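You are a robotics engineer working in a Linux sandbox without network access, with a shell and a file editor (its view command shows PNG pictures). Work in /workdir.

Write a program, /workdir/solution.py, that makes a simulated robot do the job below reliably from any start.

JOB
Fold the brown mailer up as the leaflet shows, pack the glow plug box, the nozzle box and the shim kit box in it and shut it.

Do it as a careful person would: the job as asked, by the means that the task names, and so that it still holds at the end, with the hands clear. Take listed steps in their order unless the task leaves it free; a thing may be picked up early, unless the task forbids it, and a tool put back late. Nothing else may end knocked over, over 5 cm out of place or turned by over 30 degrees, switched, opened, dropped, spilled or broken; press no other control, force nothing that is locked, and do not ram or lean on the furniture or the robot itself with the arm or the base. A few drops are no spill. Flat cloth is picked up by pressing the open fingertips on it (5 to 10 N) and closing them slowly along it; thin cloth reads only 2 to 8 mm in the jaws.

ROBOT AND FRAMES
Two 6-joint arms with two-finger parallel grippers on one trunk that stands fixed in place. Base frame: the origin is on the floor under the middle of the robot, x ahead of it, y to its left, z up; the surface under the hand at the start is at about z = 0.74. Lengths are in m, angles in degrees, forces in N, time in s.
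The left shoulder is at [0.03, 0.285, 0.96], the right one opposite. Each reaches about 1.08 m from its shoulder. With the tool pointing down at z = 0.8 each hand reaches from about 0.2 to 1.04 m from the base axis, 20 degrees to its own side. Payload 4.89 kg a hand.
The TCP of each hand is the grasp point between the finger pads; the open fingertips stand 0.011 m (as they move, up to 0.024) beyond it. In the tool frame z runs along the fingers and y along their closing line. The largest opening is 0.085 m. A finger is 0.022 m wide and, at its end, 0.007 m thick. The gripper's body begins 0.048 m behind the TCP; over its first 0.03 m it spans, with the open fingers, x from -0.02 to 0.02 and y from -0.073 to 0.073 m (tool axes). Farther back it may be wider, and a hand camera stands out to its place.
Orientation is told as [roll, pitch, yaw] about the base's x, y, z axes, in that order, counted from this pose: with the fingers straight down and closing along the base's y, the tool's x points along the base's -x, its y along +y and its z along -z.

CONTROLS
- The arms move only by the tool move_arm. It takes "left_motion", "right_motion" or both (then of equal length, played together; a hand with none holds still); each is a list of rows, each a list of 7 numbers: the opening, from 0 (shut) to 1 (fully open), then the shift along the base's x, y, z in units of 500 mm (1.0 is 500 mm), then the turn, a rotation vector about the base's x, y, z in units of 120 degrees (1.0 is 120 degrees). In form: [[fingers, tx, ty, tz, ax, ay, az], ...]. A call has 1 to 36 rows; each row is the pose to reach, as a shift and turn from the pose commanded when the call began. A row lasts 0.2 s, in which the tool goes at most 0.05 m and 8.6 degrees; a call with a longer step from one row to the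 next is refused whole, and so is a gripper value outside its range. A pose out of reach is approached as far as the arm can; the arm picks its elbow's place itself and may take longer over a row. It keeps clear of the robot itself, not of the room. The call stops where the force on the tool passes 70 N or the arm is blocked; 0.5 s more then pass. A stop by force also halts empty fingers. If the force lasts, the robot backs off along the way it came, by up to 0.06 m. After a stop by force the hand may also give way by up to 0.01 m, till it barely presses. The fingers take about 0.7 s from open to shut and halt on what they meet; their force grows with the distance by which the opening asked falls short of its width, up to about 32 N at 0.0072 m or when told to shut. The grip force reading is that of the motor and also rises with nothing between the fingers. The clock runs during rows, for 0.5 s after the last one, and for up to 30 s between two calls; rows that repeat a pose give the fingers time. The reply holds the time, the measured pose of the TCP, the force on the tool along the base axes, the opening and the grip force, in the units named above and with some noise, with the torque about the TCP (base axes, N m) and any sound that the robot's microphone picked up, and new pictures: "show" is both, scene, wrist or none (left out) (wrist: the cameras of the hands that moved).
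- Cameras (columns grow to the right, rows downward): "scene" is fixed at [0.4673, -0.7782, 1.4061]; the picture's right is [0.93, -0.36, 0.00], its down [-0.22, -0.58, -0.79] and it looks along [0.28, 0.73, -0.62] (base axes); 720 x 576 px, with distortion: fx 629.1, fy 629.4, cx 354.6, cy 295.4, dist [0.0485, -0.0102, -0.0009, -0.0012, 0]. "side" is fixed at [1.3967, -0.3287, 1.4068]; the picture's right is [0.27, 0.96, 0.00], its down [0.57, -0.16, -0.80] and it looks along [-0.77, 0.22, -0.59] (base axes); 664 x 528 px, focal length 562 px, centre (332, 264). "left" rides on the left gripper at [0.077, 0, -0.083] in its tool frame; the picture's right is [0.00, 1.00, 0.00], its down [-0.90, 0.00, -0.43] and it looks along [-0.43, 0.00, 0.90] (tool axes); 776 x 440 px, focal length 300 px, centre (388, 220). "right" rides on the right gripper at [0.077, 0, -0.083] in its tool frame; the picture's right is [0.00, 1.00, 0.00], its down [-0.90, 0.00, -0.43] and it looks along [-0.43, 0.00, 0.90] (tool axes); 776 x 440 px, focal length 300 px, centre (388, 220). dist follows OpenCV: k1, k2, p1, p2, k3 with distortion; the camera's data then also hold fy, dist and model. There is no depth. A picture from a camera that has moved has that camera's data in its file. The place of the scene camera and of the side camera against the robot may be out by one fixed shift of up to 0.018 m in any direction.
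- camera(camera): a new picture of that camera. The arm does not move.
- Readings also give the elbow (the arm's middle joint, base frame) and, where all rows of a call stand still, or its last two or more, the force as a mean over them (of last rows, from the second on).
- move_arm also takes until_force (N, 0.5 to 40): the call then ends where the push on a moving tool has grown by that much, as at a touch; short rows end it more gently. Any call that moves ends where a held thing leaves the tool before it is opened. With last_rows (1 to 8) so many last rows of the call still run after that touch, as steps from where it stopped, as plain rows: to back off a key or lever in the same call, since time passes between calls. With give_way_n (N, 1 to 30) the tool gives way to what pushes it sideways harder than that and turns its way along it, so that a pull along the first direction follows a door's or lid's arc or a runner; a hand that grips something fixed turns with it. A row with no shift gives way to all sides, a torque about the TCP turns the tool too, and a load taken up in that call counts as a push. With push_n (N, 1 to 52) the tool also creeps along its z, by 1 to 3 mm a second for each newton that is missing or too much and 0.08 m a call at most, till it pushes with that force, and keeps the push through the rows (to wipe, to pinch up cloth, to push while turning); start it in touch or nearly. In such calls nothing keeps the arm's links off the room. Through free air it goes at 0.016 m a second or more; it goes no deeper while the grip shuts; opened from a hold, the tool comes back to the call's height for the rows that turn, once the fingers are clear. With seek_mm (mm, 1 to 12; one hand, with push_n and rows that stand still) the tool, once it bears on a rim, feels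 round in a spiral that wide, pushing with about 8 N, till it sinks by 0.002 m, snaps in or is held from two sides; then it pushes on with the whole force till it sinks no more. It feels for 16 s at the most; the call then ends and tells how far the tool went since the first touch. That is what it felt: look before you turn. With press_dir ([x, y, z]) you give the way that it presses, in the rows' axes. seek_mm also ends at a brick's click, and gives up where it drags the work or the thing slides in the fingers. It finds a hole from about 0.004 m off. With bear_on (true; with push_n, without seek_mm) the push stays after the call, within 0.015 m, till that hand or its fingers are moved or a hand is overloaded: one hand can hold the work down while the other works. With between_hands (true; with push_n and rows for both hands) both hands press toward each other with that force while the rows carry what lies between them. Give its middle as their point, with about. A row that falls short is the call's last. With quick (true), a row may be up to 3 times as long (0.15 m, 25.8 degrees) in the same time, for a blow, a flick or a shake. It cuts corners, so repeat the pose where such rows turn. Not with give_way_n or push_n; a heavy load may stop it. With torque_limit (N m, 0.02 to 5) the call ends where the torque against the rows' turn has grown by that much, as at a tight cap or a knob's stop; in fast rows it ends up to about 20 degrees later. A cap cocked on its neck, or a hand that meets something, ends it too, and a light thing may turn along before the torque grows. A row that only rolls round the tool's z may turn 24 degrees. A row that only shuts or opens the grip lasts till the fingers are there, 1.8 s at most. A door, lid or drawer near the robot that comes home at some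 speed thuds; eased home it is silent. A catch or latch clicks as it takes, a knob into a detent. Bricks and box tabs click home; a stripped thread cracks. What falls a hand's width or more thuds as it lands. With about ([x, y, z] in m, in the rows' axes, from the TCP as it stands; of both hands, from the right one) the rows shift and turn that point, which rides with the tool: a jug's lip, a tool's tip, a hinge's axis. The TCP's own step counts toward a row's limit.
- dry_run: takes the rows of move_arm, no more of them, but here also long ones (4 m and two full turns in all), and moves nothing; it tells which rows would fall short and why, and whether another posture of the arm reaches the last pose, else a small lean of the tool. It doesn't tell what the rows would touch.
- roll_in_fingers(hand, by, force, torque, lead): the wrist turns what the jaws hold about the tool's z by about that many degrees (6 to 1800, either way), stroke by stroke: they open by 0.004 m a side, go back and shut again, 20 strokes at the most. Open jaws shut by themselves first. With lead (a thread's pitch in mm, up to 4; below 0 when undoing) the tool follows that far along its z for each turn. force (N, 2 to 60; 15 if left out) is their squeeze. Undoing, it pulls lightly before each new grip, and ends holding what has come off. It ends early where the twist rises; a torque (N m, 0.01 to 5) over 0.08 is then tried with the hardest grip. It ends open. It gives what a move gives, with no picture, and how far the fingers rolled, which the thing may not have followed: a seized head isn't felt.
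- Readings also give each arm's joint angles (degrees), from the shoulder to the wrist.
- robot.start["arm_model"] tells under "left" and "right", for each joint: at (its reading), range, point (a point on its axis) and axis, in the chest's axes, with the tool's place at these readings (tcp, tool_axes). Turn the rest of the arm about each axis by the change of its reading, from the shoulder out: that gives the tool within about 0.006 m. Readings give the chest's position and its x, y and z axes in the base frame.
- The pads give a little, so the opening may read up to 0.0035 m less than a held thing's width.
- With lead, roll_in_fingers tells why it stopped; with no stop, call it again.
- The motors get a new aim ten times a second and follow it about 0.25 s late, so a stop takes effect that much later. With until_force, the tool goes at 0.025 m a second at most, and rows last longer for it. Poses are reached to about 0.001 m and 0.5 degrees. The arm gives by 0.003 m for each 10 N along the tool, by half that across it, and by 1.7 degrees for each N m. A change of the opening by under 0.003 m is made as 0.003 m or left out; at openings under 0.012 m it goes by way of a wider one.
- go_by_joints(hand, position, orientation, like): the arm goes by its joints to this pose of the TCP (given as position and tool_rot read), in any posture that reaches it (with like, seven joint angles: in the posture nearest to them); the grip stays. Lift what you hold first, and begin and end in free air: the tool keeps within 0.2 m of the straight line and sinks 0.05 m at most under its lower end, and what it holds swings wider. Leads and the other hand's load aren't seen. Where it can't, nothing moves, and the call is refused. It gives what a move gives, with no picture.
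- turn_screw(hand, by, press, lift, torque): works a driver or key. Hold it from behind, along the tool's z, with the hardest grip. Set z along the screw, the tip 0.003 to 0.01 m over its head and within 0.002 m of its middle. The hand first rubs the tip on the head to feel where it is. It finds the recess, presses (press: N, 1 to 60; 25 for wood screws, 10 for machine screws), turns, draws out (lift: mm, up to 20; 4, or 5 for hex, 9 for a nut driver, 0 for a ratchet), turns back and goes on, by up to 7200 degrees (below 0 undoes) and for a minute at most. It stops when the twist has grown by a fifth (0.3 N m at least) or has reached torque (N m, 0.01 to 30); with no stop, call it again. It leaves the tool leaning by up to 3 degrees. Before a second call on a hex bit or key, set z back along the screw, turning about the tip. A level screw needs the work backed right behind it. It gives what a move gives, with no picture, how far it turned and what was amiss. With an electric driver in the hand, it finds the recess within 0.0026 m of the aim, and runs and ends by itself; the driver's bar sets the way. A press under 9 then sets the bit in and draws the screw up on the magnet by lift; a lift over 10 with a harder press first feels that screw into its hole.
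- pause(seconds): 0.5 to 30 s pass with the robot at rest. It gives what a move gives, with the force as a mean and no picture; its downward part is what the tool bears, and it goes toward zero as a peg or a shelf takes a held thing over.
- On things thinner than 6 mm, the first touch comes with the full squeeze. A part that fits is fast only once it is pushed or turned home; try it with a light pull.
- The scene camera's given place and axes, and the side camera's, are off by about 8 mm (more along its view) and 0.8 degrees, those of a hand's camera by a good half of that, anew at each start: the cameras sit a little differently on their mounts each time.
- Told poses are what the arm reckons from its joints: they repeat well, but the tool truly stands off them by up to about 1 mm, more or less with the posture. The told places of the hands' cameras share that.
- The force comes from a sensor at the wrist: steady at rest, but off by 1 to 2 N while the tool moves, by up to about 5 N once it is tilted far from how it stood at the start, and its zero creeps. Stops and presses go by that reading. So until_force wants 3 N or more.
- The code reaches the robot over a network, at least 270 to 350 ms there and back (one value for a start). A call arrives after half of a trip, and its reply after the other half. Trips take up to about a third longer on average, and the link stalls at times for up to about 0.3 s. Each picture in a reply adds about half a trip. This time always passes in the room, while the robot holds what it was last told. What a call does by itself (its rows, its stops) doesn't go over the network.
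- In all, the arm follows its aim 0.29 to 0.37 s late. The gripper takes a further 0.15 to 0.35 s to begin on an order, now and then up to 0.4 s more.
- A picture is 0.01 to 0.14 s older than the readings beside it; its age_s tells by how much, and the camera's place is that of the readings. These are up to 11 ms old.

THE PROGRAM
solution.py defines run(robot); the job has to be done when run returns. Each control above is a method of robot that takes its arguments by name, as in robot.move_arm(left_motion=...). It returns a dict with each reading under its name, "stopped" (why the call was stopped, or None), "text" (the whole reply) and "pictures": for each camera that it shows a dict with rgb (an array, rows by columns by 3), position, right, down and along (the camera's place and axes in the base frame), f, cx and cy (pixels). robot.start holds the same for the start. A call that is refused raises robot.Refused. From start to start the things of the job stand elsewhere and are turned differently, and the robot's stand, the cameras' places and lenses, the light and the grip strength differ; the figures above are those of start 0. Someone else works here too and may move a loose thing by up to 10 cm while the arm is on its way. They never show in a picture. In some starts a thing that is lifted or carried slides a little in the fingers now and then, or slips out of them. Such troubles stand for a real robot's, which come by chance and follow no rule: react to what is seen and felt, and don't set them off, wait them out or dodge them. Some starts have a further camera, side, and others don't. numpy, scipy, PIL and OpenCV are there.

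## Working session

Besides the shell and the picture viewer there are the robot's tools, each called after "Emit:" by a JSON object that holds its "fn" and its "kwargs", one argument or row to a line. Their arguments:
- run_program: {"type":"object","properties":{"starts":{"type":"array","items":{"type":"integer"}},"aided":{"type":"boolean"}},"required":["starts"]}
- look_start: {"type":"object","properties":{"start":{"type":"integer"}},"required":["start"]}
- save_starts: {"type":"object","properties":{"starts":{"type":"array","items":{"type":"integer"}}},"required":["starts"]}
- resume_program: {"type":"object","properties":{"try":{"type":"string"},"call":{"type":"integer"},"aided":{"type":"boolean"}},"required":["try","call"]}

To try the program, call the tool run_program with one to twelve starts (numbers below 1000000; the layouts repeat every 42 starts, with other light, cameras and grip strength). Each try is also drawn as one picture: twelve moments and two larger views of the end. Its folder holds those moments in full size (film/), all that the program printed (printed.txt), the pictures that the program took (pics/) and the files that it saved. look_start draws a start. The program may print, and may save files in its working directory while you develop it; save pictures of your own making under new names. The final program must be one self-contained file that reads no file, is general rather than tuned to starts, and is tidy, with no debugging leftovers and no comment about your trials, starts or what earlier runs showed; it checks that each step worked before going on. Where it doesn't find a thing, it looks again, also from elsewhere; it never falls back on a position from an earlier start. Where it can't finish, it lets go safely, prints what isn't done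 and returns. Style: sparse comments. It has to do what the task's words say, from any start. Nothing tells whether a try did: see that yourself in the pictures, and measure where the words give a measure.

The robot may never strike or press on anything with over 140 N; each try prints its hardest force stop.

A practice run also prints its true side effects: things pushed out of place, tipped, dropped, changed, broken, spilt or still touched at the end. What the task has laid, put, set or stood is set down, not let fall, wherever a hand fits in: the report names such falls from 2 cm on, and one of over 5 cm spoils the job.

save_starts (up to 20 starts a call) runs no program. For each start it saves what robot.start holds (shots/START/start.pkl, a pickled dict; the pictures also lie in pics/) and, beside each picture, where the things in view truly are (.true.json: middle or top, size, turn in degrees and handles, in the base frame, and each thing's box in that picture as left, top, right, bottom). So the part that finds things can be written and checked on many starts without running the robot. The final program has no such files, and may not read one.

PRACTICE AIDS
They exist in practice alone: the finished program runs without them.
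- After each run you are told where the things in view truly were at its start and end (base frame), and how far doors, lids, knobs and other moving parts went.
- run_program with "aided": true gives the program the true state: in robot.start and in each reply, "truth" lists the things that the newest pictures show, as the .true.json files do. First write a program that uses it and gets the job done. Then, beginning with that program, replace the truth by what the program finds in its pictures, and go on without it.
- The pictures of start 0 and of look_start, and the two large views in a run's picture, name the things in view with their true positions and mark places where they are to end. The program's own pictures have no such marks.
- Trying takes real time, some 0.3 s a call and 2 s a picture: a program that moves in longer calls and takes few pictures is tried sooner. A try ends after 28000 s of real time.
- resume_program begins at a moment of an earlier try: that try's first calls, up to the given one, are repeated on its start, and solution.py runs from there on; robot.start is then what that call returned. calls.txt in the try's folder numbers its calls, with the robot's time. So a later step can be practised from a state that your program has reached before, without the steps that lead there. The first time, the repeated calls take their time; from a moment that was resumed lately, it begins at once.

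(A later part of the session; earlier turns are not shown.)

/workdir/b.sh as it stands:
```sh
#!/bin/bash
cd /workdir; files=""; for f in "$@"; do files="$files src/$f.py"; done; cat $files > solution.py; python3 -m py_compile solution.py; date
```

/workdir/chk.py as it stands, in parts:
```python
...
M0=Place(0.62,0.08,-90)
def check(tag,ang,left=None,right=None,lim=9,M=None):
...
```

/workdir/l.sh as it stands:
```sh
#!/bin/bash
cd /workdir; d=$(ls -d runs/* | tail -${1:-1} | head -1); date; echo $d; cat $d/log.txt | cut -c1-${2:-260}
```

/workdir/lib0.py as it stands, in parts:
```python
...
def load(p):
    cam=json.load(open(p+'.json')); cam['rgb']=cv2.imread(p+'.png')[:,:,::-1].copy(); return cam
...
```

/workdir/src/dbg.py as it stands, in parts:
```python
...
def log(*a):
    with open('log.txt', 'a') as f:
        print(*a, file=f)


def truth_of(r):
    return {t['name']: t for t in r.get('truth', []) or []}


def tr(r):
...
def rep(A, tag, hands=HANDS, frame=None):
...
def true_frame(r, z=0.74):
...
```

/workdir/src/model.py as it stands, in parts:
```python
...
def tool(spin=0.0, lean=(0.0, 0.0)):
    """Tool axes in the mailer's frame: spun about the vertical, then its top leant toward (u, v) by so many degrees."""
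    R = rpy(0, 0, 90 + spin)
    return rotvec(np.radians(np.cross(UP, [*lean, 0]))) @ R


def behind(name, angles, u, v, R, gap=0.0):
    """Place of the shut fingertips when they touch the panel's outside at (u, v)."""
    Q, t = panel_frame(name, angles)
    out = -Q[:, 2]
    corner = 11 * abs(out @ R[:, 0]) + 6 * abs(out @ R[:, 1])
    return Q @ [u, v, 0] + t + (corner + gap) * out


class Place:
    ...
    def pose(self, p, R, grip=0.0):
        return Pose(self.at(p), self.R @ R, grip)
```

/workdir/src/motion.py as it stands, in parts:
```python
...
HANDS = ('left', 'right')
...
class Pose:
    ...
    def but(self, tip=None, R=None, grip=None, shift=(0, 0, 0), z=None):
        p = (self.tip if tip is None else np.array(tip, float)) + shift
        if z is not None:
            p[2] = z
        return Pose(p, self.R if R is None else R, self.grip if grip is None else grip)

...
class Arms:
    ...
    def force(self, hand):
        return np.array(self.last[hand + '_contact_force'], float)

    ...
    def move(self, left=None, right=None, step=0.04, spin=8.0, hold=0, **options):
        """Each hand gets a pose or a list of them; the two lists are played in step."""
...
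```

```bash
cd /workdir; ls pics runs; cat shots/2/pics/000_scene.true.json | python3 -c "
import json,sys
d=json.load(sys.stdin)
for t in (d if isinstance(d,list) else d.get('things',d)): print(t)" | cut -c1-420 | head -40
```

```text
pics:
a.png
b.png
m0.png
m1.png

runs:
004_start0
005_start2
006_start2
007_start2
008_start2
009_start2
010_start2
011_start2
012_start2
013_start2
{'name': 'brown mailer', 'centre': [0.675, -0.012, 0.741], 'size': [0.196, 0.113, 0.003], 'yaw': -89.0, 'tilt': 0, 'foot_top_z': [0.74, 0.743], 'box': [322, 286, 438, 352]}
{'name': 'glow plug box', 'centre': [0.867, 0.306, 0.748], 'size': [0.125, 0.046, 0.016], 'yaw': -140.0, 'tilt': 0, 'foot_top_z': [0.74, 0.756], 'box': [543, 348, 626, 413]}
{'name': 'brown mailer inside', 'top': [0.679, -0.012, 0.743], 'size': [0.152, 0.086], 'yaw': -89.0}
{'name': 'nozzle box', 'centre': [0.775, -0.348, 0.748], 'size': [0.085, 0.048, 0.017], 'yaw': -82.0, 'tilt': 0, 'foot_top_z': [0.74, 0.757], 'box': [166, 370, 224, 413]}
{'name': 'shim kit box', 'centre': [0.614, -0.314, 0.748], 'size': [0.075, 0.05, 0.016], 'yaw': 80.0, 'tilt': 0, 'foot_top_z': [0.74, 0.756], 'box': [190, 299, 236, 326]}
{'name': 'brown mailer left front ear', 'centre': [0.581, 0.106, 0.741], 'handles': [[0.584, 0.125, 0.741]], 'moves': 'turns', 'axis': [1.0, 0.02, 0.0], 'pivot': [0.579, 0.081, 0.741], 'now': -0.0, 'shut_open': [90.0, 0.0], 'box': [411, 259, 444, 286]}
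{'name': 'brown mailer left inner wall', 'centre': [0.67, 0.202, 0.741], 'handles': [[0.67, 0.23, 0.741]], 'moves': 'turns', 'axis': [1.0, 0.02, 0.0], 'pivot': [0.671, 0.166, 0.741], 'now': 0.0, 'shut_open': [90.0, 0.0], 'box': [461, 277, 515, 326]}
{'name': 'brown mailer left wall top', 'centre': [0.671, 0.163, 0.741], 'moves': 'turns', 'axis': [1.0, 0.02, 0.0], 'pivot': [0.671, 0.159, 0.741], 'now': 0.0, 'shut_open': [90.0, 0.0], 'box': [458, 282, 479, 326]}
{'name': 'brown mailer left outer wall', 'centre': [0.672, 0.123, 0.741], 'moves': 'turns', 'axis': [1.0, 0.02, 0.0], 'pivot': [0.673, 0.086, 0.741], 'now': -0.0, 'shut_open': [90.0, 0.0], 'box': [421, 280, 477, 334]}
{'name': 'brown mailer right inner wall', 'centre': [0.68, -0.226, 0.741], 'handles': [[0.68, -0.254, 0.741]], 'moves': 'turns', 'axis': [-1.0, -0.02, 0.0], 'pivot': [0.679, -0.19, 0.741], 'now': 0.0, 'shut_open': [90.0, 0.0], 'box': [241, 309, 288, 364]}
{'name': 'brown mailer right wall top', 'centre': [0.679, -0.187, 0.741], 'moves': 'turns', 'axis': [-1.0, -0.02, 0.0], 'pivot': [0.679, -0.183, 0.741], 'now': 0.0, 'shut_open': [90.0, 0.0], 'box': [280, 309, 291, 358]}
{'name': 'brown mailer front wall', 'centre': [0.582, -0.014, 0.741], 'moves': 'turns', 'axis': [-0.02, 1.0, 0.0], 'pivot': [0.618, -0.013, 0.741], 'now': -0.0, 'shut_open': [90.0, 0.0], 'box': [317, 259, 420, 302]}
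{'name': 'brown mailer right outer wall', 'centre': [0.678, -0.147, 0.741], 'moves': 'turns', 'axis': [-1.0, -0.02, 0.0], 'pivot': [0.677, -0.11, 0.741], 'now': -0.0, 'shut_open': [90.0, 0.0], 'box': [283, 302, 333, 360]}
{'name': 'brown mailer left back ear', 'centre': [0.764, 0.11, 0.741], 'handles': [[0.76, 0.129, 0.741]], 'moves': 'turns', 'axis': [1.0, 0.02, 0.0], 'pivot': [0.767, 0.085, 0.741], 'now': 0.0, 'shut_open': [90.0, 0.0], 'box': [437, 331, 473, 367]}
{'name': 'brown mailer right front ear', 'centre': [0.586, -0.134, 0.741], 'handles': [[0.59, -0.153, 0.741]], 'moves': 'turns', 'axis': [-1.0, -0.02, 0.0], 'pivot': [0.583, -0.109, 0.741], 'now': -0.0, 'shut_open': [90.0, 0.0], 'box': [293, 273, 324, 304]}
{'name': 'brown mailer right back ear', 'centre': [0.769, -0.13, 0.741], 'handles': [[0.766, -0.15, 0.741]], 'moves': 'turns', 'axis': [-1.0, -0.02, 0.0], 'pivot': [0.771, -0.105, 0.741], 'now': 0.0, 'shut_open': [90.0, 0.0], 'box': [306, 352, 342, 388]}
```

View /workdir/shots/2/pics/000_scene.png

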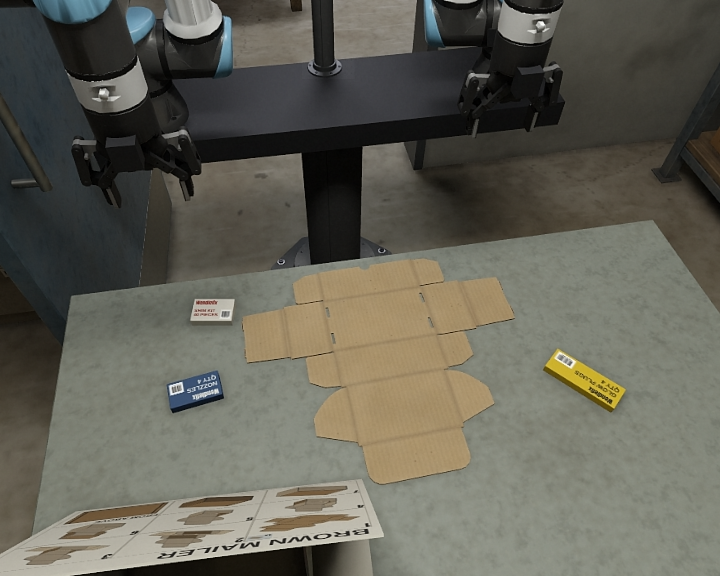

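```bash
cd /workdir; python3 - <<'E'
import json,glob
zs=[]
for s in range(0,46):
    d=json.load(open(f'shots/{s}/pics/000_scene.true.json'))
    d=d if isinstance(d,list) else d['things']
    for t in d:
        if t['name']=='brown mailer': zs.append((s,t['foot_top_z'][0],t['size'][0],t['size'][1]))
print(set(z[1:] for z in zs))
E
cat > t2.py <<'E'
from chk import *
M=M0
for hp,hl,ul,ll in (((-35,10),(-12,15),55,(8,-5)),((-35,15),(-15,15),60,(10,0)),((-40,10),(-15,10),60,(15,0)),((-30,10),(-10,25),50,(0,0))):
  H=M.pose((*hp,1),tool(0,hl),0.8)
  for a in (0,45,90,134):
    R=tool(0,ll)
    t=np.radians(a)
    p=(ul,-56.5-72*np.cos(t)-11,72*np.sin(t)+1) if a<=45 else (ul,-56.5-max(45/np.tan(t),-99)-11-3,45)
    check('%s lift%d'%(hp,a),{'front':a},H,M.pose(p,R))
E
python3 t2.py
```

```text
{(0.74, 0.196, 0.113)}
(-35, 10) lift0 |L el90 w76 r9 pad/floor:-1 backing/floor:-1 |R el112 w86 r32 pad/front:-1 |arms cam/link:97
(-35, 10) lift45 |L el90 w76 r9 pad/floor:-1 backing/floor:-1 |R el109 w86 r31 pad/front:-1 |arms cam/link:74
(-35, 10) lift90 |L el90 w76 r9 pad/floor:-1 backing/floor:-1 |R el103 w85 r29 pad/front:2 link/front:8 |arms cam/link:52
(-35, 10) lift134 |L el90 w76 r9 pad/floor:-1 backing/floor:-1 |R el96 w85 r27 pad/front:-0 |arms link/link:40
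(-35, 15) lift0 |L el90 w73 r7 pad/floor:-1 backing/floor:-1 |R el111 w81 r30 pad/front:-1 |arms cam/link:102
(-35, 15) lift45 |L el90 w73 r7 pad/floor:-1 backing/floor:-1 |R el107 w81 r29 pad/front:-1 |arms cam/link:84
(-35, 15) lift90 |L el90 w73 r7 pad/floor:-1 backing/floor:-1 |R el101 w81 r27 pad/front:2 link/front:6 |arms cam/link:66
(-35, 15) lift134 |L el90 w73 r7 pad/floor:-1 backing/floor:-1 |R el95 w81 r25 pad/front:-1 |arms link/link:46
(-40, 10) lift0 |L el96 w74 r8 pad/floor:-1 backing/floor:-1 |R el114 w77 r28 pad/front:-1 |arms cam/link:98
(-40, 10) lift45 |L el96 w74 r8 pad/floor:-1 backing/floor:-1 |R el110 w77 r27 pad/front:-1 |arms cam/link:88
(-40, 10) lift90 |L el96 w74 r8 pad/floor:-1 backing/floor:-1 |R el104 w76 r25 pad/front:2 link/front:4 link/right front ear:9 |arms link/link:77
(-40, 10) lift134 |L el96 w74 r8 pad/floor:-1 backing/floor:-1 link/front:5 link/left front ear:7 |R el97 w76 r24 pad/front:-1 |arms link/link:41
(-30, 10) lift0 |L el79 w76 r8 pad/floor:-1 backing/floor:-1 |R el104 w90 r34 pad/front:-1 |arms cam/conn:81
(-30, 10) lift45 |L el79 w76 r8 pad/floor:-1 backing/floor:-1 |R el100 w90 r33 pad/front:-1 |arms cam/link:73
(-30, 10) lift90 |L el79 w76 r8 pad/floor:-1 backing/floor:-1 |R el94 w90 r31 pad/front:2 link/front:8 |arms cam/link:34
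(-30, 10) lift134 |L el79 w76 r8 pad/floor:-1 backing/floor:-1 |R el87 w90 r29 pad/front:-0 |arms cam/link:24
```

```bash
cd /workdir; cat > src/e6.py <<'E'


def peek(A, tag, M, hands=HANDS):
    A.last = A.robot.camera(camera='scene')
    rep(A, tag, hands, frame=M)


def hold_down(A, hand, P, force=35):
    A.move(**{hand: P.but(z=0.765)})
    A.move(**{hand: P.but(z=0.7445 - 0.0063 * (P.grip > 0.7))}, step=0.007)
    A.move(**{hand: [A.aim[hand]] * 8}, push_n=force, bear_on=True, press_dir=[-0.45, 0, -1])


def run(robot):
    A = Arms(robot)
    M = true_frame(robot.start)
    H = M.pose((-35, 12, 0), tool(0, (-12, 15)), 0.8)
    H = M.pose((-30, 12, 0), tool(0, (0, 18)), 0.8)
    L = M.pose((50, -144, 1.5), tool(0, (0, 0)), 0)
    A.move(left=H.but(z=0.85), right=L.but(z=0.85))
    A.move(left=H.but(z=0.765), right=L.but(z=0.76))
    A.move(right=L, step=0.007)
    hold_down(A, 'left', H)
    rep(A, 'bear', frame=M)
    A.move(right=[A.aim['right']] * 8, push_n=12, press_dir=(M.R @ [0, 1, -0.25]).tolist())
    rep(A, 'push', frame=M)
    P = A.aim['right']
    e = lambda t: M.R @ np.array([0, -0.069 * (np.cos(np.radians(t)) - 1), 0.069 * np.sin(np.radians(t))])
    A.move(right=[P.but(shift=e(t)) for t in np.arange(2.5, 41, 2.5)], hold=2)
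    peek(A, 'up', M)
    R = tool(0, (10, -5))
    for a in (60, 90, 110, 125, 132):
        A.move(right=M.pose(behind('front', {'front': a}, 55, -56.5 - 44 / np.sin(np.radians(a)), R), R), step=0.01, hold=2)
        peek(A, 'push%d' % a, M)
    A.move(right=M.pose((55, -110, 45), R), step=0.02)
    peek(A, 'rel', M)
    # back wall
    A.move(left=A.aim['left'].but(z=0.90), right=A.aim['right'].but(z=0.90))
    H = M.pose((20, 20, 0), tool(0, (0, -10)), 0.8)
    L = M.pose((-83 - 14, 268, 1.5), tool(-90), 0)
    A.move(left=L.but(z=0.88), right=H.but(z=0.88))
    A.move(left=L.but(z=0.76), right=H.but(z=0.765))
    A.move(left=L, step=0.007)
    hold_down(A, 'right', H)
    rep(A, 'bear', frame=M)
    A.move(left=[A.aim['left']] * 8, push_n=12, press_dir=(M.R @ [1, 0, -0.25]).tolist())
    rep(A, 'push', frame=M)
    P = A.aim['left']
    e = lambda t: M.R @ np.array([0, 0.211 * (np.cos(np.radians(t)) - 1), 0.211 * np.sin(np.radians(t))])
    for a0, a1 in ((0, 4), (4, 12), (12, 30), (30, 50)):
        A.move(left=[P.but(shift=e(t)) for t in np.linspace(a0, a1, 9)[1:]], hold=2)
        peek(A, 'up%d' % a1, M)
    A.move(left=A.aim['left'].but(shift=M.R @ [-0.03, 0, 0]), step=0.005, hold=3)
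    peek(A, 'rel', M)
E
./b.sh motion model dbg e6
```

```text
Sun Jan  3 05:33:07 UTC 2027
```

Emit:
{"fn": "run_program", "kwargs": {
  "starts": [2],
  "aided": true
}}

```text
start 2: the program crashed; ended at 19 s after 9 calls; force stops 0; side effects: pk mailer is still touched; picture: runs/014_start2/film.png
truly, at the start (base frame, m): brown mailer middle [0.675, -0.012, 0.741], turned -89.0 degrees; glow plug box middle [0.867, 0.306, 0.748], turned -140.0 degrees; brown mailer inside top [0.679, -0.012, 0.743], turned -89.0 degrees; nozzle box middle [0.775, -0.348, 0.748], turned -82.0 degrees; shim kit box middle [0.614, -0.314, 0.748], turned 80.0 degrees; brown mailer left front ear middle [0.581, 0.106, 0.741], turned to -0.0 degrees (shut 90.0, open 0.0); brown mailer left inner wall middle [0.67, 0.202, 0.741], turned to 0.0 degrees (shut 90.0, open 0.0); brown mailer left wall top middle [0.671, 0.163, 0.741], turned to 0.0 degrees (shut 90.0, open 0.0); brown mailer left outer wall middle [0.672, 0.123, 0.741], turned to -0.0 degrees (shut 90.0, open 0.0); brown mailer right inner wall middle [0.68, -0.226, 0.741], turned to 0.0 degrees (shut 90.0, open 0.0); brown mailer right wall top middle [0.679, -0.187, 0.741], turned to 0.0 degrees (shut 90.0, open 0.0); brown mailer front wall middle [0.582, -0.014, 0.741], turned to -0.0 degrees (shut 90.0, open 0.0); brown mailer right outer wall middle [0.678, -0.147, 0.741], turned to -0.0 degrees (shut 90.0, open 0.0); brown mailer left back ear middle [0.764, 0.11, 0.741], turned to 0.0 degrees (shut 90.0, open 0.0); brown mailer right front ear middle [0.586, -0.134, 0.741], turned to -0.0 degrees (shut 90.0, open 0.0); brown mailer right back ear middle [0.769, -0.13, 0.741], turned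 to 0.0 degrees (shut 90.0, open 0.0)
truly, at the end (base frame, m): brown mailer middle [0.675, -0.012, 0.741], turned -88.0 degrees; glow plug box middle [0.867, 0.306, 0.748], turned -140.0 degrees; brown mailer inside top [0.679, -0.012, 0.743], turned -88.0 degrees; nozzle box middle [0.775, -0.348, 0.748], turned -82.0 degrees; shim kit box middle [0.614, -0.314, 0.748], turned 80.0 degrees; brown mailer back wall middle [0.768, -0.01, 0.741], turned to 0.0 degrees (shut 90.0, open 0.0); brown mailer front wall middle [0.583, -0.015, 0.745], turned to 4.8 degrees (shut 90.0, open 0.0); brown mailer right front ear middle [0.587, -0.135, 0.744], turned to -0.0 degrees (shut 90.0, open 0.0); brown mailer left outer wall middle [0.672, 0.123, 0.741], turned to 0.0 degrees (shut 90.0, open 0.0); brown mailer left back ear middle [0.764, 0.11, 0.742], turned to 0.0 degrees (shut 90.0, open 0.0); brown mailer left front ear middle [0.581, 0.105, 0.744], turned to 0.0 degrees (shut 90.0, open 0.0); brown mailer left wall top middle [0.671, 0.163, 0.742], turned to -0.0 degrees (shut 90.0, open 0.0); brown mailer right outer wall middle [0.679, -0.147, 0.742], turned to 0.0 degrees (shut 90.0, open 0.0); brown mailer right back ear middle [0.77, -0.13, 0.742], turned to 0.0 degrees (shut 90.0, open 0.0); brown mailer lid middle [0.86, -0.007, 0.742], turned to -0.0 degrees (shut 90.0, open 0.0); brown mailer left inner wall middle [0.67, 0.202, 0.742], turned to -0.0 degrees (shut 90.0, open 0.0)
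truly, parts that move: brown mailer left front ear turns from 90 (shut) to 0 (open) degrees: -0 at the start, -0 to -0 on the way, 0 at the end; brown mailer left inner wall turns from 90 (shut) to 0 (open) degrees: 0 at the start, 0 to 0 on the way, -0 at the end; brown mailer left wall top turns from 90 (shut) to 0 (open) degrees: 0 at the start, 0 to 0 on the way, -0 at the end; brown mailer left outer wall turns from 90 (shut) to 0 (open) degrees: -0 at the start, -0 to -0 on the way, 0 at the end; brown mailer right inner wall turns from 90 (shut) to 0 (open) degrees: 0 at the start, 0 to 0 on the way, 0 at the end; brown mailer right wall top turns from 90 (shut) to 0 (open) degrees: 0 at the start, 0 to 0 on the way, 0 at the end; brown mailer front wall turns from 90 (shut) to 0 (open) degrees: -0 at the start, -0 to 4.8 on the way, 4.8 at the end; brown mailer right outer wall turns from 90 (shut) to 0 (open) degrees: -0 at the start, -0 to -0 on the way, 0 at the end
Traceback (most recent call last):
  File "solution.py", line 285, in run
    peek(A, 'up', M)
    ~~~~^^^^^^^^^^^^
  File "solution.py", line 260, in peek
    rep(A, tag, hands, frame=M)
    ~~~^^^^^^^^^^^^^^^^^^^^^^^^
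  File "solution.py", line 225, in rep
    s = '%s t=%.0f' % (tag, r['t'])
                            ~^^^^^
KeyError: 't'
```

```bash
cd /workdir; ./l.sh
```

```text
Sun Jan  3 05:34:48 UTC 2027
runs/014_start2
bear t=12 L[-29.9  11.5  -3.6] F[-2.1 10.4 33. ] w71.7 R[  50.2 -144.4    2.2] F[-0.1  0.1  0.1] w0.0
push t=14 L[-30.   11.5  -3.6] F[-2.1 10.9 32.7] w71.0 R[  50.3 -140.7   -0.2] F[ 0.4 -9.9  2.7] w0.0
```

```bash
cd /workdir; cat runs/014_start2/calls.txt | cut -c1-250; cat runs/013_start2/log.txt | cut -c1-200 | head -14; ls runs/014_start2/film runs/014_start2/pics
```

```text
1 3.2 s move_arm
2 4.7 s move_arm
3 6.2 s move_arm
4 7.3 s move_arm
5 9.0 s move_arm
6 11.5 s move_arm
7 14.0 s move_arm
8 18.5 s move_arm
9 18.8 s camera
bear t=9 L[-35.  -39.5  -2. ] F[-0.9  9.6 34.4] w71.7 R[  50.2 -144.4    2. ] F[0.1 0.1 0.2] w0.0
push t=11 L[-35.1 -39.6  -2. ] F[-1.  10.1 34.2] w71.7 R[  50.  -140.9   -0.2] F[ 0.4 -9.9  3. ] w0.0
up3 t=13 L[-35.1 -39.6  -2. ] F[-1.1  9.9 33.9] w72.0 R[  50.  -140.8    1.7] F[-0.2 -8.6 -0.8] w0.0
up6 t=15 L[-35.1 -39.6  -2. ] F[-1.  10.1 34. ] w71.7 R[  49.9 -140.5    5. ] F[ -0.3 -11.1  -0.8] w0.0
up10 t=17 L[-35.1 -39.6  -2. ] F[-1.   9.6 33.8] w71.7 R[  50.1 -139.8   10.1] F[ -0.4 -10.8  -1.5] w0.0
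up15 t=19 L[-35.1 -39.6  -2. ] F[-1.1 10.  34.1] w72.0 R[  50.2 -139.    15.3] F[ -0.5 -10.7  -1.6] w0.0
up20 t=21 L[-35.  -39.6  -2. ] F[-1.4 10.2 34. ] w71.7 R[  50.3 -137.2   21.7] F[ -0.2 -11.9  -0.8] w0.0
up25 t=23 L[-35.  -39.6  -2. ] F[-1.1 10.2 33.9] w72.0 R[  50.6 -134.9   27.9] F[  0.  -12.4   0.5] w0.0
up30 t=24 L[-35.1 -39.6  -2. ] F[-1.  10.1 34. ] w72.0 R[  50.6 -132.4   33.3] F[ -0.2 -12.4   1.5] w0.0
up35 t=26 L[-35.  -39.6  -2. ] F[-1.4 10.5 33.7] w72.0 R[  50.5 -128.9   39.4] F[  2.5 -14.1   3.7] w0.0
up40 t=28 L[-35.  -39.6  -2. ] F[-1.3 10.3 33.7] w72.0 R[  50.4 -125.3   44.7] F[  2.3 -13.9   5.5] w0.0
up45 t=30 L[-35.1 -39.7  -2. ] F[-1.2 10.5 33.6] w72.0 R[  50.4 -120.8   49.8] F[  1.8 -13.9   7.6] w0.0
F=43 | M [0.675, -0.012, 0.741] -88 t0
rel t=32 L[-35.  -39.6  -1.9] F[-1.4  7.7 33.4] w71.7 R[  50.8 -156.8   53.2] F[-0.3  0.4  0.1] w0.0 || F=18 | M [0.675, -0.012, 0.741] -88 t0
runs/014_start2/film:
00_0s.png
01_0s.png
02_6s.png
03_6s.png
04_12s.png
05_12s.png
06_19s.png
07_19s.png
08_19s.png
09_19s.png
10_19s.png
11_19s.png

runs/014_start2/pics:
000_left.json
000_left.png
000_right.json
000_right.png
000_scene.json
000_scene.png
000_side.json
000_side.png
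012_scene.json
012_scene.png
```

View /workdir/runs/014_start2/film.png

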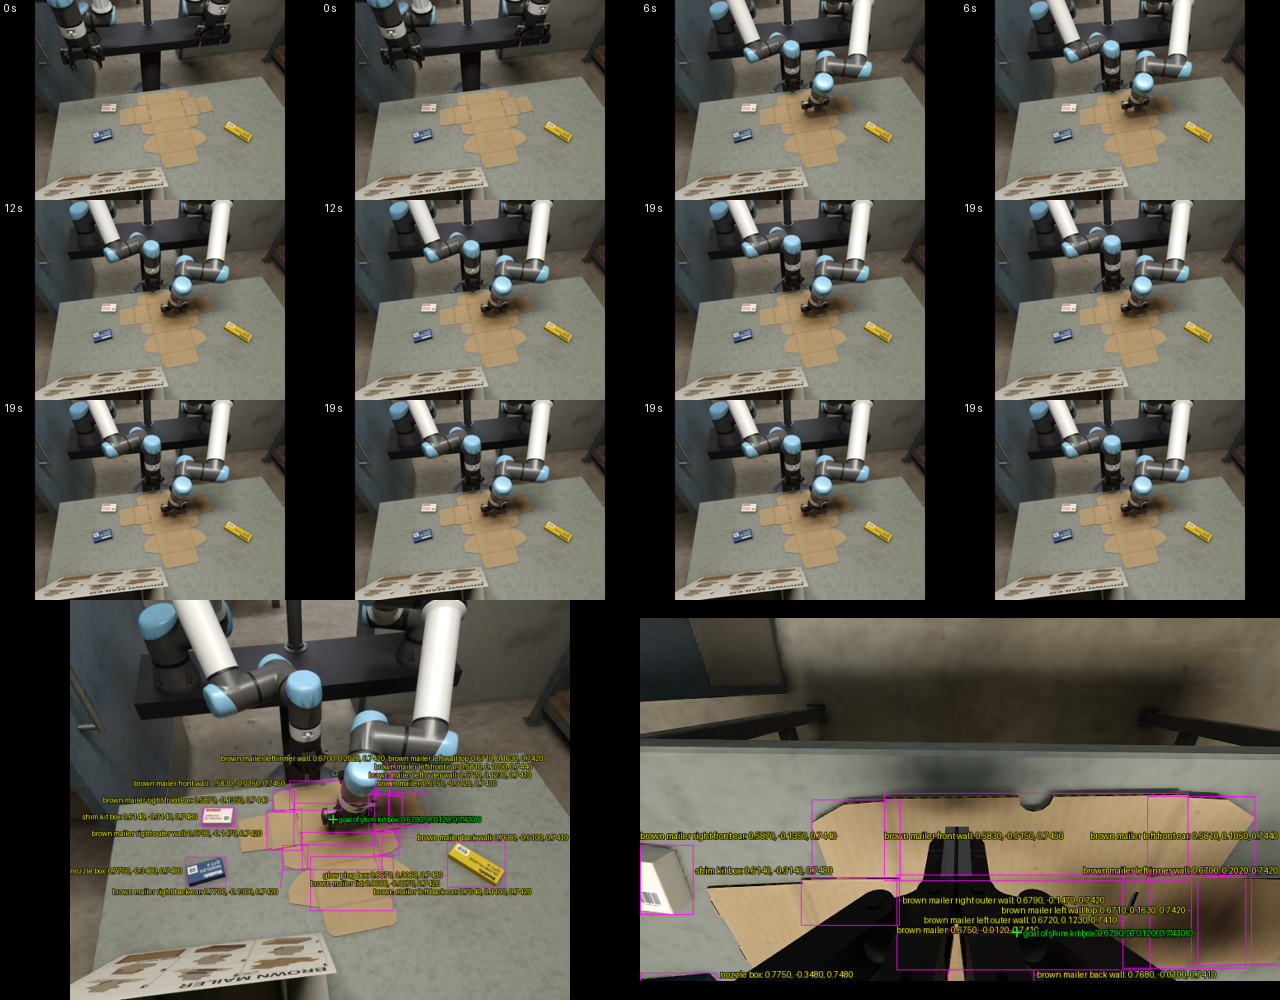

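```bash
cd /workdir; python3 - <<'E'
s=open('src/dbg.py').read()
s+='''

def peek(A, tag, M, hands=HANDS, cams=('scene',)):
    rep(A, tag, hands, frame=M)
    T = {}
    for c in cams:
        T.update(truth_of(A.robot.camera(camera=c)))
    log('     ||', tr({'truth': list(T.values())}))
    return T
'''
open('src/dbg.py','w').write(s)
s=open('src/e6.py').read()
s=s[s.index('def hold_down'):]
s=s.replace('''    A.move(right=[P.but(shift=e(t)) for t in np.arange(2.5, 41, 2.5)], hold=2)
    peek(A, 'up', M)
''','''    for a0 in range(0, 40, 5):
        A.move(right=[P.but(shift=e(t)) for t in (a0 + 2.5, a0 + 5)])
        rep(A, 'up%d' % (a0 + 5), frame=M)
    T = peek(A, 'up', M)
    if np.linalg.norm(A.force('right')) < 2:
        return
''')
open('src/e6.py','w').write('\n\n'+s)
E
./b.sh motion model dbg e6
```

```text
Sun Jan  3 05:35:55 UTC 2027
```

Emit:
{"fn": "run_program", "kwargs": {
  "starts": [2],
  "aided": true
}}

```text
start 2: the program ran to its end; ended at 25 s after 16 calls; force stops 0; side effects: pk mailer is still touched; picture: runs/015_start2/film.png
truly, at the start (base frame, m): brown mailer middle [0.675, -0.012, 0.741], turned -89.0 degrees; glow plug box middle [0.867, 0.306, 0.748], turned -140.0 degrees; brown mailer inside top [0.679, -0.012, 0.743], turned -89.0 degrees; nozzle box middle [0.775, -0.348, 0.748], turned -82.0 degrees; shim kit box middle [0.614, -0.314, 0.748], turned 80.0 degrees; brown mailer left front ear middle [0.581, 0.106, 0.741], turned to -0.0 degrees (shut 90.0, open 0.0); brown mailer left inner wall middle [0.67, 0.202, 0.741], turned to 0.0 degrees (shut 90.0, open 0.0); brown mailer left wall top middle [0.671, 0.163, 0.741], turned to 0.0 degrees (shut 90.0, open 0.0); brown mailer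 left outer wall middle [0.672, 0.123, 0.741], turned to -0.0 degrees (shut 90.0, open 0.0); brown mailer right inner wall middle [0.68, -0.226, 0.741], turned to 0.0 degrees (shut 90.0, open 0.0); brown mailer right wall top middle [0.679, -0.187, 0.741], turned to 0.0 degrees (shut 90.0, open 0.0); brown mailer front wall middle [0.582, -0.014, 0.741], turned to -0.0 degrees (shut 90.0, open 0.0); brown mailer right outer wall middle [0.678, -0.147, 0.741], turned to -0.0 degrees (shut 90.0, open 0.0); brown mailer left back ear middle [0.764, 0.11, 0.741], turned to 0.0 degrees (shut 90.0, open 0.0); brown mailer right front ear middle [0.586, -0.134, 0.741], turned to -0.0 degrees (shut 90.0, open 0.0); brown mailer right back ear middle [0.769, -0.13, 0.741], turned to 0.0 degrees (shut 90.0, open 0.0)
truly, at the end (base frame, m): brown mailer middle [0.675, -0.012, 0.741], turned -88.0 degrees; glow plug box middle [0.867, 0.306, 0.748], turned -140.0 degrees; brown mailer inside top [0.679, -0.012, 0.743], turned -88.0 degrees; nozzle box middle [0.775, -0.348, 0.748], turned -82.0 degrees; shim kit box middle [0.614, -0.314, 0.748], turned 80.0 degrees; brown mailer back wall middle [0.768, -0.01, 0.742], turned to 0.0 degrees (shut 90.0, open 0.0); brown mailer front wall middle [0.583, -0.015, 0.742], turned to 0.1 degrees (shut 90.0, open 0.0); brown mailer right front ear middle [0.587, -0.135, 0.742], turned to 0.0 degrees (shut 90.0, open 0.0); brown mailer left outer wall middle [0.672, 0.123, 0.742], turned to 0.1 degrees (shut 90.0, open 0.0); brown mailer left back ear middle [0.764, 0.11, 0.742], turned to 0.0 degrees (shut 90.0, open 0.0); brown mailer left front ear middle [0.58, 0.105, 0.742], turned to 0.0 degrees (shut 90.0, open 0.0); brown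 mailer left wall top middle [0.671, 0.163, 0.742], turned to 0.0 degrees (shut 90.0, open 0.0); brown mailer right outer wall middle [0.679, -0.147, 0.742], turned to 0.0 degrees (shut 90.0, open 0.0); brown mailer right back ear middle [0.77, -0.13, 0.742], turned to 0.0 degrees (shut 90.0, open 0.0); brown mailer lid middle [0.86, -0.007, 0.742], turned to -0.0 degrees (shut 90.0, open 0.0); brown mailer left inner wall middle [0.669, 0.202, 0.742], turned to 0.0 degrees (shut 90.0, open 0.0)
truly, parts that move: brown mailer left front ear turns from 90 (shut) to 0 (open) degrees: -0 at the start, -0 to -0 on the way, 0 at the end; brown mailer left inner wall turns from 90 (shut) to 0 (open) degrees: 0 at the start, 0 to 0 on the way, 0 at the end; brown mailer left wall top turns from 90 (shut) to 0 (open) degrees: 0 at the start, 0 to 0 on the way, 0 at the end; brown mailer left outer wall turns from 90 (shut) to 0 (open) degrees: -0 at the start, -0 to 0.1 on the way, 0.1 at the end; brown mailer right inner wall turns from 90 (shut) to 0 (open) degrees: 0 at the start, 0 to 0 on the way, 0 at the end; brown mailer right wall top turns from 90 (shut) to 0 (open) degrees: 0 at the start, 0 to 0 on the way, 0 at the end; brown mailer front wall turns from 90 (shut) to 0 (open) degrees: -0 at the start, -0 to 7.3 on the way, 0.1 at the end; brown mailer right outer wall turns from 90 (shut) to 0 (open) degrees: -0 at the start, -0 to -0 on the way, 0 at the end
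```

```bash
cd /workdir; ./l.sh
```

```text
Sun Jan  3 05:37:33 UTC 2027
runs/015_start2
bear t=12 L[-29.8  11.6  -3.5] F[-1.7  9.  33.4] w71.7 R[  50.4 -144.3    1.8] F[0.  0.2 0.4] w0.0
push t=14 L[-29.7  11.5  -3.6] F[-2.   9.2 34.7] w72.0 R[  50.  -140.6    0.5] F[  0.8 -10.5   4.9] w0.0
up5 t=15 L[-29.7  11.5  -3.7] F[-1.9  9.1 35. ] w72.0 R[  50.  -140.5    4.4] F[ -0.5 -11.3  -1.1] w0.0
up10 t=17 L[-29.7  11.5  -3.7] F[-1.8  9.  35.1] w72.0 R[  49.8 -139.8    9.9] F[ -0.4 -10.3  -1.4] w0.0
up15 t=18 L[-29.7  11.5  -3.8] F[-2.1  9.  34.8] w72.0 R[  50.6 -133.4   17.7] F[-0.3 -0.1 -0.4] w0.0
up20 t=19 L[-29.7  11.5  -3.8] F[-2.4  8.8 34.5] w72.3 R[  50.  -135.4   22.9] F[-0.4 -0.2 -0.4] w0.0
up25 t=21 L[-29.7  11.4  -3.8] F[-2.4  8.7 34.8] w72.3 R[  49.8 -133.2   27.6] F[ 0.   0.2 -0.7] w0.0
up30 t=22 L[-29.7  11.4  -3.8] F[-2.4  8.5 34.7] w72.3 R[  49.3 -130.8   33.5] F[-0.1 -0.1 -0.4] w0.0
up35 t=23 L[-29.7  11.3  -3.8] F[-2.5  8.5 34.8] w72.3 R[  50.  -127.4   38.5] F[-0.  -0.4 -0.4] w0.0
up40 t=24 L[-29.7  11.3  -3.8] F[-2.2  8.4 34.6] w72.0 R[  50.  -123.7   43.5] F[-0.2 -0.1 -0.5] w0.0
up t=24 L[-29.7  11.3  -3.8] F[-2.2  8.4 34.6] w72.0 R[  50.  -123.7   43.5] F[-0.2 -0.1 -0.5] w0.0
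     ||  | M [0.675, -0.012, 0.741] -88 t0
```

```bash
cd /workdir; cat > src/e7.py <<'E'


def hold_down(A, hand, P, force=35):
    A.move(**{hand: P.but(z=0.765)})
    A.move(**{hand: P.but(z=0.738)}, step=0.007)
    A.move(**{hand: [A.aim[hand]] * 8}, push_n=force, bear_on=True, press_dir=[-0.45, 0, -1])


def run(robot):
    A = Arms(robot)
    M = true_frame(robot.start)
    H = M.pose((-10, 12, 0), tool(0, (-5, 22)), 0.8)
    L = M.pose((50, -144, 1.5), tool(0, (0, 0)), 0)
    A.move(left=H.but(z=0.85), right=L.but(z=0.85))
    hold_down(A, 'left', H, 45)
    rep(A, 'bear', frame=M)
    e = lambda t: M.R @ np.array([0, -0.071 * (np.cos(np.radians(t)) - 1), 0.071 * np.sin(np.radians(t))])
    configs = [('side12 fast', tool(0), 0, -144, 12, 2.5), ('side12 slow', tool(0), 0, -144, 12, 1.0), ('side20 fast', tool(0), 0, -144, 20, 2.5),
               ('corner12 fast', tool(25), 0, -145, 12, 2.5), ('outer12 fast', tool(90), 0, -139.5, 12, 2.5), ('outer20 fast', tool(90), 0, -139.5, 20, 2.5),
               ('side open12', tool(0), 0.4, -144, 12, 2.5), ('side lean 12', tool(0, (0, 6)), 0, -144, 12, 2.5)]
    for name, R, grip, v, force, rate in configs:
        for k in range(2):
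            L = M.pose((45, v, 0.5), R, grip)
            A.move(right=L.but(z=0.76))
            A.move(right=L, step=0.007)
            A.move(right=[A.aim['right']] * 3, push_n=3, press_dir=[0, 0, -1])
            rep(A, 'table', ['right'], frame=M)
            A.move(right=[A.aim['right']] * 8, push_n=force, press_dir=(M.R @ [0, 1, -0.15]).tolist())
            rep(A, name, ['right'], frame=M)
            P = A.aim['right']
            for n in range(3):
                ts = list(np.arange(0 if n == 0 else 5, 13.1, rate)) + [13]
                if n:
                    ts = [10, 7.5] + ts
                A.move(right=[P.but(shift=e(t)) for t in ts], hold=1)
                if np.linalg.norm(A.force('right')) < 2:
                    log('   SLIP', n)
                    break
            else:
                peek(A, '   held', M, ['right'])
            A.move(right=A.aim['right'].but(shift=M.R @ [0, -0.02, 0.0]), step=0.01)
E
./b.sh motion model dbg e7
```

```text
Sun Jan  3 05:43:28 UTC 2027
```

Emit:
{"fn": "run_program", "kwargs": {
  "starts": [2],
  "aided": true
}}

```text
start 2: the program ran to its end; ended at 243 s after 129 calls; force stops 0; side effects: pk mailer is still touched; picture: runs/016_start2/film.png
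truly, at the start (base frame, m): brown mailer middle [0.675, -0.012, 0.741], turned -89.0 degrees; glow plug box middle [0.867, 0.306, 0.748], turned -140.0 degrees; brown mailer inside top [0.679, -0.012, 0.743], turned -89.0 degrees; nozzle box middle [0.775, -0.348, 0.748], turned -82.0 degrees; shim kit box middle [0.614, -0.314, 0.748], turned 80.0 degrees; brown mailer left front ear middle [0.581, 0.106, 0.741], turned to -0.0 degrees (shut 90.0, open 0.0); brown mailer left inner wall middle [0.67, 0.202, 0.741], turned to 0.0 degrees (shut 90.0, open 0.0); brown mailer left wall top middle [0.671, 0.163, 0.741], turned to 0.0 degrees (shut 90.0, open 0.0); brown mailer left outer wall middle [0.672, 0.123, 0.741], turned to -0.0 degrees (shut 90.0, open 0.0); brown mailer right inner wall middle [0.68, -0.226, 0.741], turned to 0.0 degrees (shut 90.0, open 0.0); brown mailer right wall top middle [0.679, -0.187, 0.741], turned to 0.0 degrees (shut 90.0, open 0.0); brown mailer front wall middle [0.582, -0.014, 0.741], turned to -0.0 degrees (shut 90.0, open 0.0); brown mailer right outer wall middle [0.678, -0.147, 0.741], turned to -0.0 degrees (shut 90.0, open 0.0); brown mailer left back ear middle [0.764, 0.11, 0.741], turned to 0.0 degrees (shut 90.0, open 0.0); brown mailer right front ear middle [0.586, -0.134, 0.741], turned to -0.0 degrees (shut 90.0, open 0.0); brown mailer right back ear middle [0.769, -0.13, 0.741], turned to 0.0 degrees (shut 90.0, open 0.0)
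truly, at the end (base frame, m): brown mailer middle [0.678, -0.013, 0.741], turned -85.0 degrees; glow plug box middle [0.867, 0.306, 0.748], turned -140.0 degrees; brown mailer inside top [0.682, -0.012, 0.743], turned -85.0 degrees; nozzle box middle [0.775, -0.348, 0.748], turned -82.0 degrees; shim kit box middle [0.614, -0.314, 0.748], turned 80.0 degrees; brown mailer front wall middle [0.586, -0.02, 0.741], turned to 0.0 degrees (shut 90.0, open 0.0); brown mailer back wall middle [0.771, -0.005, 0.741], turned to 0.0 degrees (shut 90.0, open 0.0); brown mailer right front ear middle [0.597, -0.14, 0.742], turned to 0.0 degrees (shut 90.0, open 0.0); brown mailer left outer wall middle [0.667, 0.122, 0.741], turned to 0.0 degrees (shut 90.0, open 0.0); brown mailer left back ear middle [0.76, 0.115, 0.742], turned to 0.0 degrees (shut 90.0, open 0.0); brown mailer left front ear middle [0.577, 0.099, 0.742], turned to 0.0 degrees (shut 90.0, open 0.0); brown mailer right outer wall middle [0.689, -0.147, 0.741], turned to -0.0 degrees (shut 90.0, open 0.0); brown mailer right back ear middle [0.78, -0.125, 0.742], turned to 0.0 degrees (shut 90.0, open 0.0); brown mailer left wall top middle [0.664, 0.161, 0.742], turned to 0.0 degrees (shut 90.0, open 0.0); brown mailer lid middle [0.862, 0.002, 0.741], turned to -0.0 degrees (shut 90.0, open 0.0); brown mailer right wall top middle [0.693, -0.187, 0.742], turned to 0.0 degrees (shut 90.0, open 0.0)
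truly, parts that move: brown mailer left front ear turns from 90 (shut) to 0 (open) degrees: -0 at the start, -0 to -0 on the way, 0 at the end; brown mailer left inner wall turns from 90 (shut) to 0 (open) degrees: 0 at the start, 0 to 0 on the way, 0 at the end; brown mailer left wall top turns from 90 (shut) to 0 (open) degrees: 0 at the start, 0 to 0 on the way, 0 at the end; brown mailer left outer wall turns from 90 (shut) to 0 (open) degrees: -0 at the start, -0 to 0.1 on the way, 0 at the end; brown mailer right inner wall turns from 90 (shut) to 0 (open) degrees: 0 at the start, 0 to 0 on the way, 0 at the end; brown mailer right wall top turns from 90 (shut) to 0 (open) degrees: 0 at the start, 0 to 0 on the way, 0 at the end; brown mailer front wall turns from 90 (shut) to 0 (open) degrees: -0 at the start, -0 to 9.9 on the way, 0 at the end; brown mailer right outer wall turns from 90 (shut) to 0 (open) degrees: -0 at the start, -0 to 0.1 on the way, -0 at the end
```

```bash
cd /workdir; ./l.sh 1 110
```

```text
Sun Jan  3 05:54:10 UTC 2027
runs/016_start2
bear t=9 L[ -4.6   3.1 -17.2] F[ 8.6  1.2 25.5] w86.4 R[  50.3 -144.4  110.3] F[ 0.1  0.1 -0.4] w0.0
table t=14 R[  44.9 -144.7   -0.2] F[ 0.2 -2.3  4.4] w0.0
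side12 fast t=16 R[  45.1 -142.     0. ] F[  1.8 -11.4   9.9] w0.0
   held t=24 R[  45.6 -140.6   11.6] F[ 0.5 -7.8 -2. ] w0.0
     || F=9 | M [0.674, -0.011, 0.741] -89 t0
table t=29 R[  44.6 -144.6   -0.2] F[ 0.2 -1.6  3.6] w0.0
side12 fast t=32 R[  44.6 -141.6   -0.1] F[ 2.3 -9.5  8.9] w0.0
   held t=39 R[  45.2 -140.4   11.6] F[ 0.8 -8.4 -1.8] w0.0
     || F=9 | M [0.674, -0.012, 0.741] -88 t0
table t=45 R[  44.8 -144.5   -0.1] F[ 0.5 -3.   7.1] w0.0
side12 slow t=48 R[  44.5 -141.2   -0.1] F[ -0.2 -11.6  12.3] w0.0
   held t=59 R[  44.8 -140.3   11. ] F[ 0.9 -8.8 -1.9] w0.0
     || F=9 | M [0.674, -0.012, 0.741] -88 t0
table t=65 R[  44.7 -143.9   -0.3] F[ 0.4 -0.1  3.2] w0.0
side12 slow t=67 R[  44.6 -141.    -0.1] F[  1.9 -12.2   9.7] w0.0
   held t=78 R[  45.1 -139.5   12. ] F[ 0.7 -9.2 -1.2] w0.0
     || F=10 | M [0.674, -0.012, 0.741] -88 t0
table t=84 R[  44.4 -144.5   -0.3] F[-0.4 -2.6  4.6] w0.0
side20 fast t=87 R[  44.5 -140.6    0. ] F[  1.1 -20.1  11.8] w0.0
   held t=94 R[  46.1 -137.3   11.3] F[  3.2 -11.5  -1.4] w0.0
     || F=9 | M [0.676, -0.012, 0.741] -87 t0
table t=100 R[  45.2 -143.5   -0.2] F[0.4 0.1 4.3] w0.0
side20 fast t=103 R[  45.2 -138.3   -0.3] F[  1.2 -17.9  10.5] w0.0
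   held t=110 R[  46.3 -136.    10. ] F[  5.1 -14.   -1. ] w0.0
     || F=8 | M [0.677, -0.012, 0.741] -87 t0
table t=117 R[  45.4 -144.9   -0.2] F[ 0.2 -0.1  3. ] w0.0
corner12 fast t=119 R[  44.9 -138.    -0.2] F[-0.  -6.1  8. ] w0.0
   SLIP 1
table t=130 R[  44.9 -145.4   -0.2] F[0.2 0.4 4. ] w0.0
corner12 fast t=132 R[  44.2 -139.3   -0.1] F[-0.1 -7.1 10.9] w0.0
   SLIP 0
table t=142 R[  45.2 -139.2   -0.2] F[ 0.1 -2.5  4.6] w0.0
outer12 fast t=144 R[  45.  -132.3   -0.2] F[-0.8 -6.5  7.2] w0.0
   SLIP 1
table t=155 R[  45.5 -139.9   -0.3] F[0.3 0.4 3.9] w0.0
outer12 fast t=157 R[  45.  -132.2   -0.2] F[ 2.3 -7.8  7.7] w0.0
   held t=165 R[  45.3 -130.5   12. ] F[ 1.  -5.9 -2. ] w0.0
     || F=10 | M [0.677, -0.012, 0.741] -86 t0
table t=170 R[  45.2 -139.3   -0.2] F[ 0.5 -1.4  3.8] w0.0
outer20 fast t=173 R[  44.3 -130.8   -0.3] F[  1.6 -16.8  11.6] w0.0
   held t=180 R[  45.6 -129.    10. ] F[  3.1 -11.8  -1.5] w0.0
     || F=8 | M [0.678, -0.013, 0.741] -86 t0
table t=186 R[  44.6 -139.1   -0.1] F[ 0.2 -0.4  3.9] w0.0
outer20 fast t=189 R[  43.6 -130.    -0.3] F[  2.6 -15.4  11.8] w0.0
   held t=196 R[  45.1 -127.6    9.8] F[  3.4 -12.8  -0.5] w0.0
     || F=8 | M [0.679, -0.013, 0.741] -85 t0
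table t=205 R[  45.  -143.8   -0.9] F[-0.4 -2.3  4. ] w33.6
side open12 t=207 R[  44.4 -137.2   -1. ] F[ 0.9 -4.7  7.2] w33.9
   SLIP 0
table t=215 R[  45.8 -144.    -0.9] F[-0.5 -1.9  4.6] w33.6
side open12 t=218 R[  45.  -136.8   -0.7] F[-0.  -4.9  7.4] w33.9
   SLIP 0
table t=226 R[  45.  -144.1    1.1] F[-0.3 -1.2  2. ] w0.0
side lean 12 t=228 R[  44.4 -135.5    1. ] F[-0.6 -5.5  7.4] w0.0
   SLIP 0
table t=236 R[  45.  -143.3    0.8] F[ 0.8 -0.3  3.7] w0.0
side lean 12 t=239 R[  44.6 -135.3    0.9] F[-0.3 -6.7  7.7] w0.0
   SLIP 0
```

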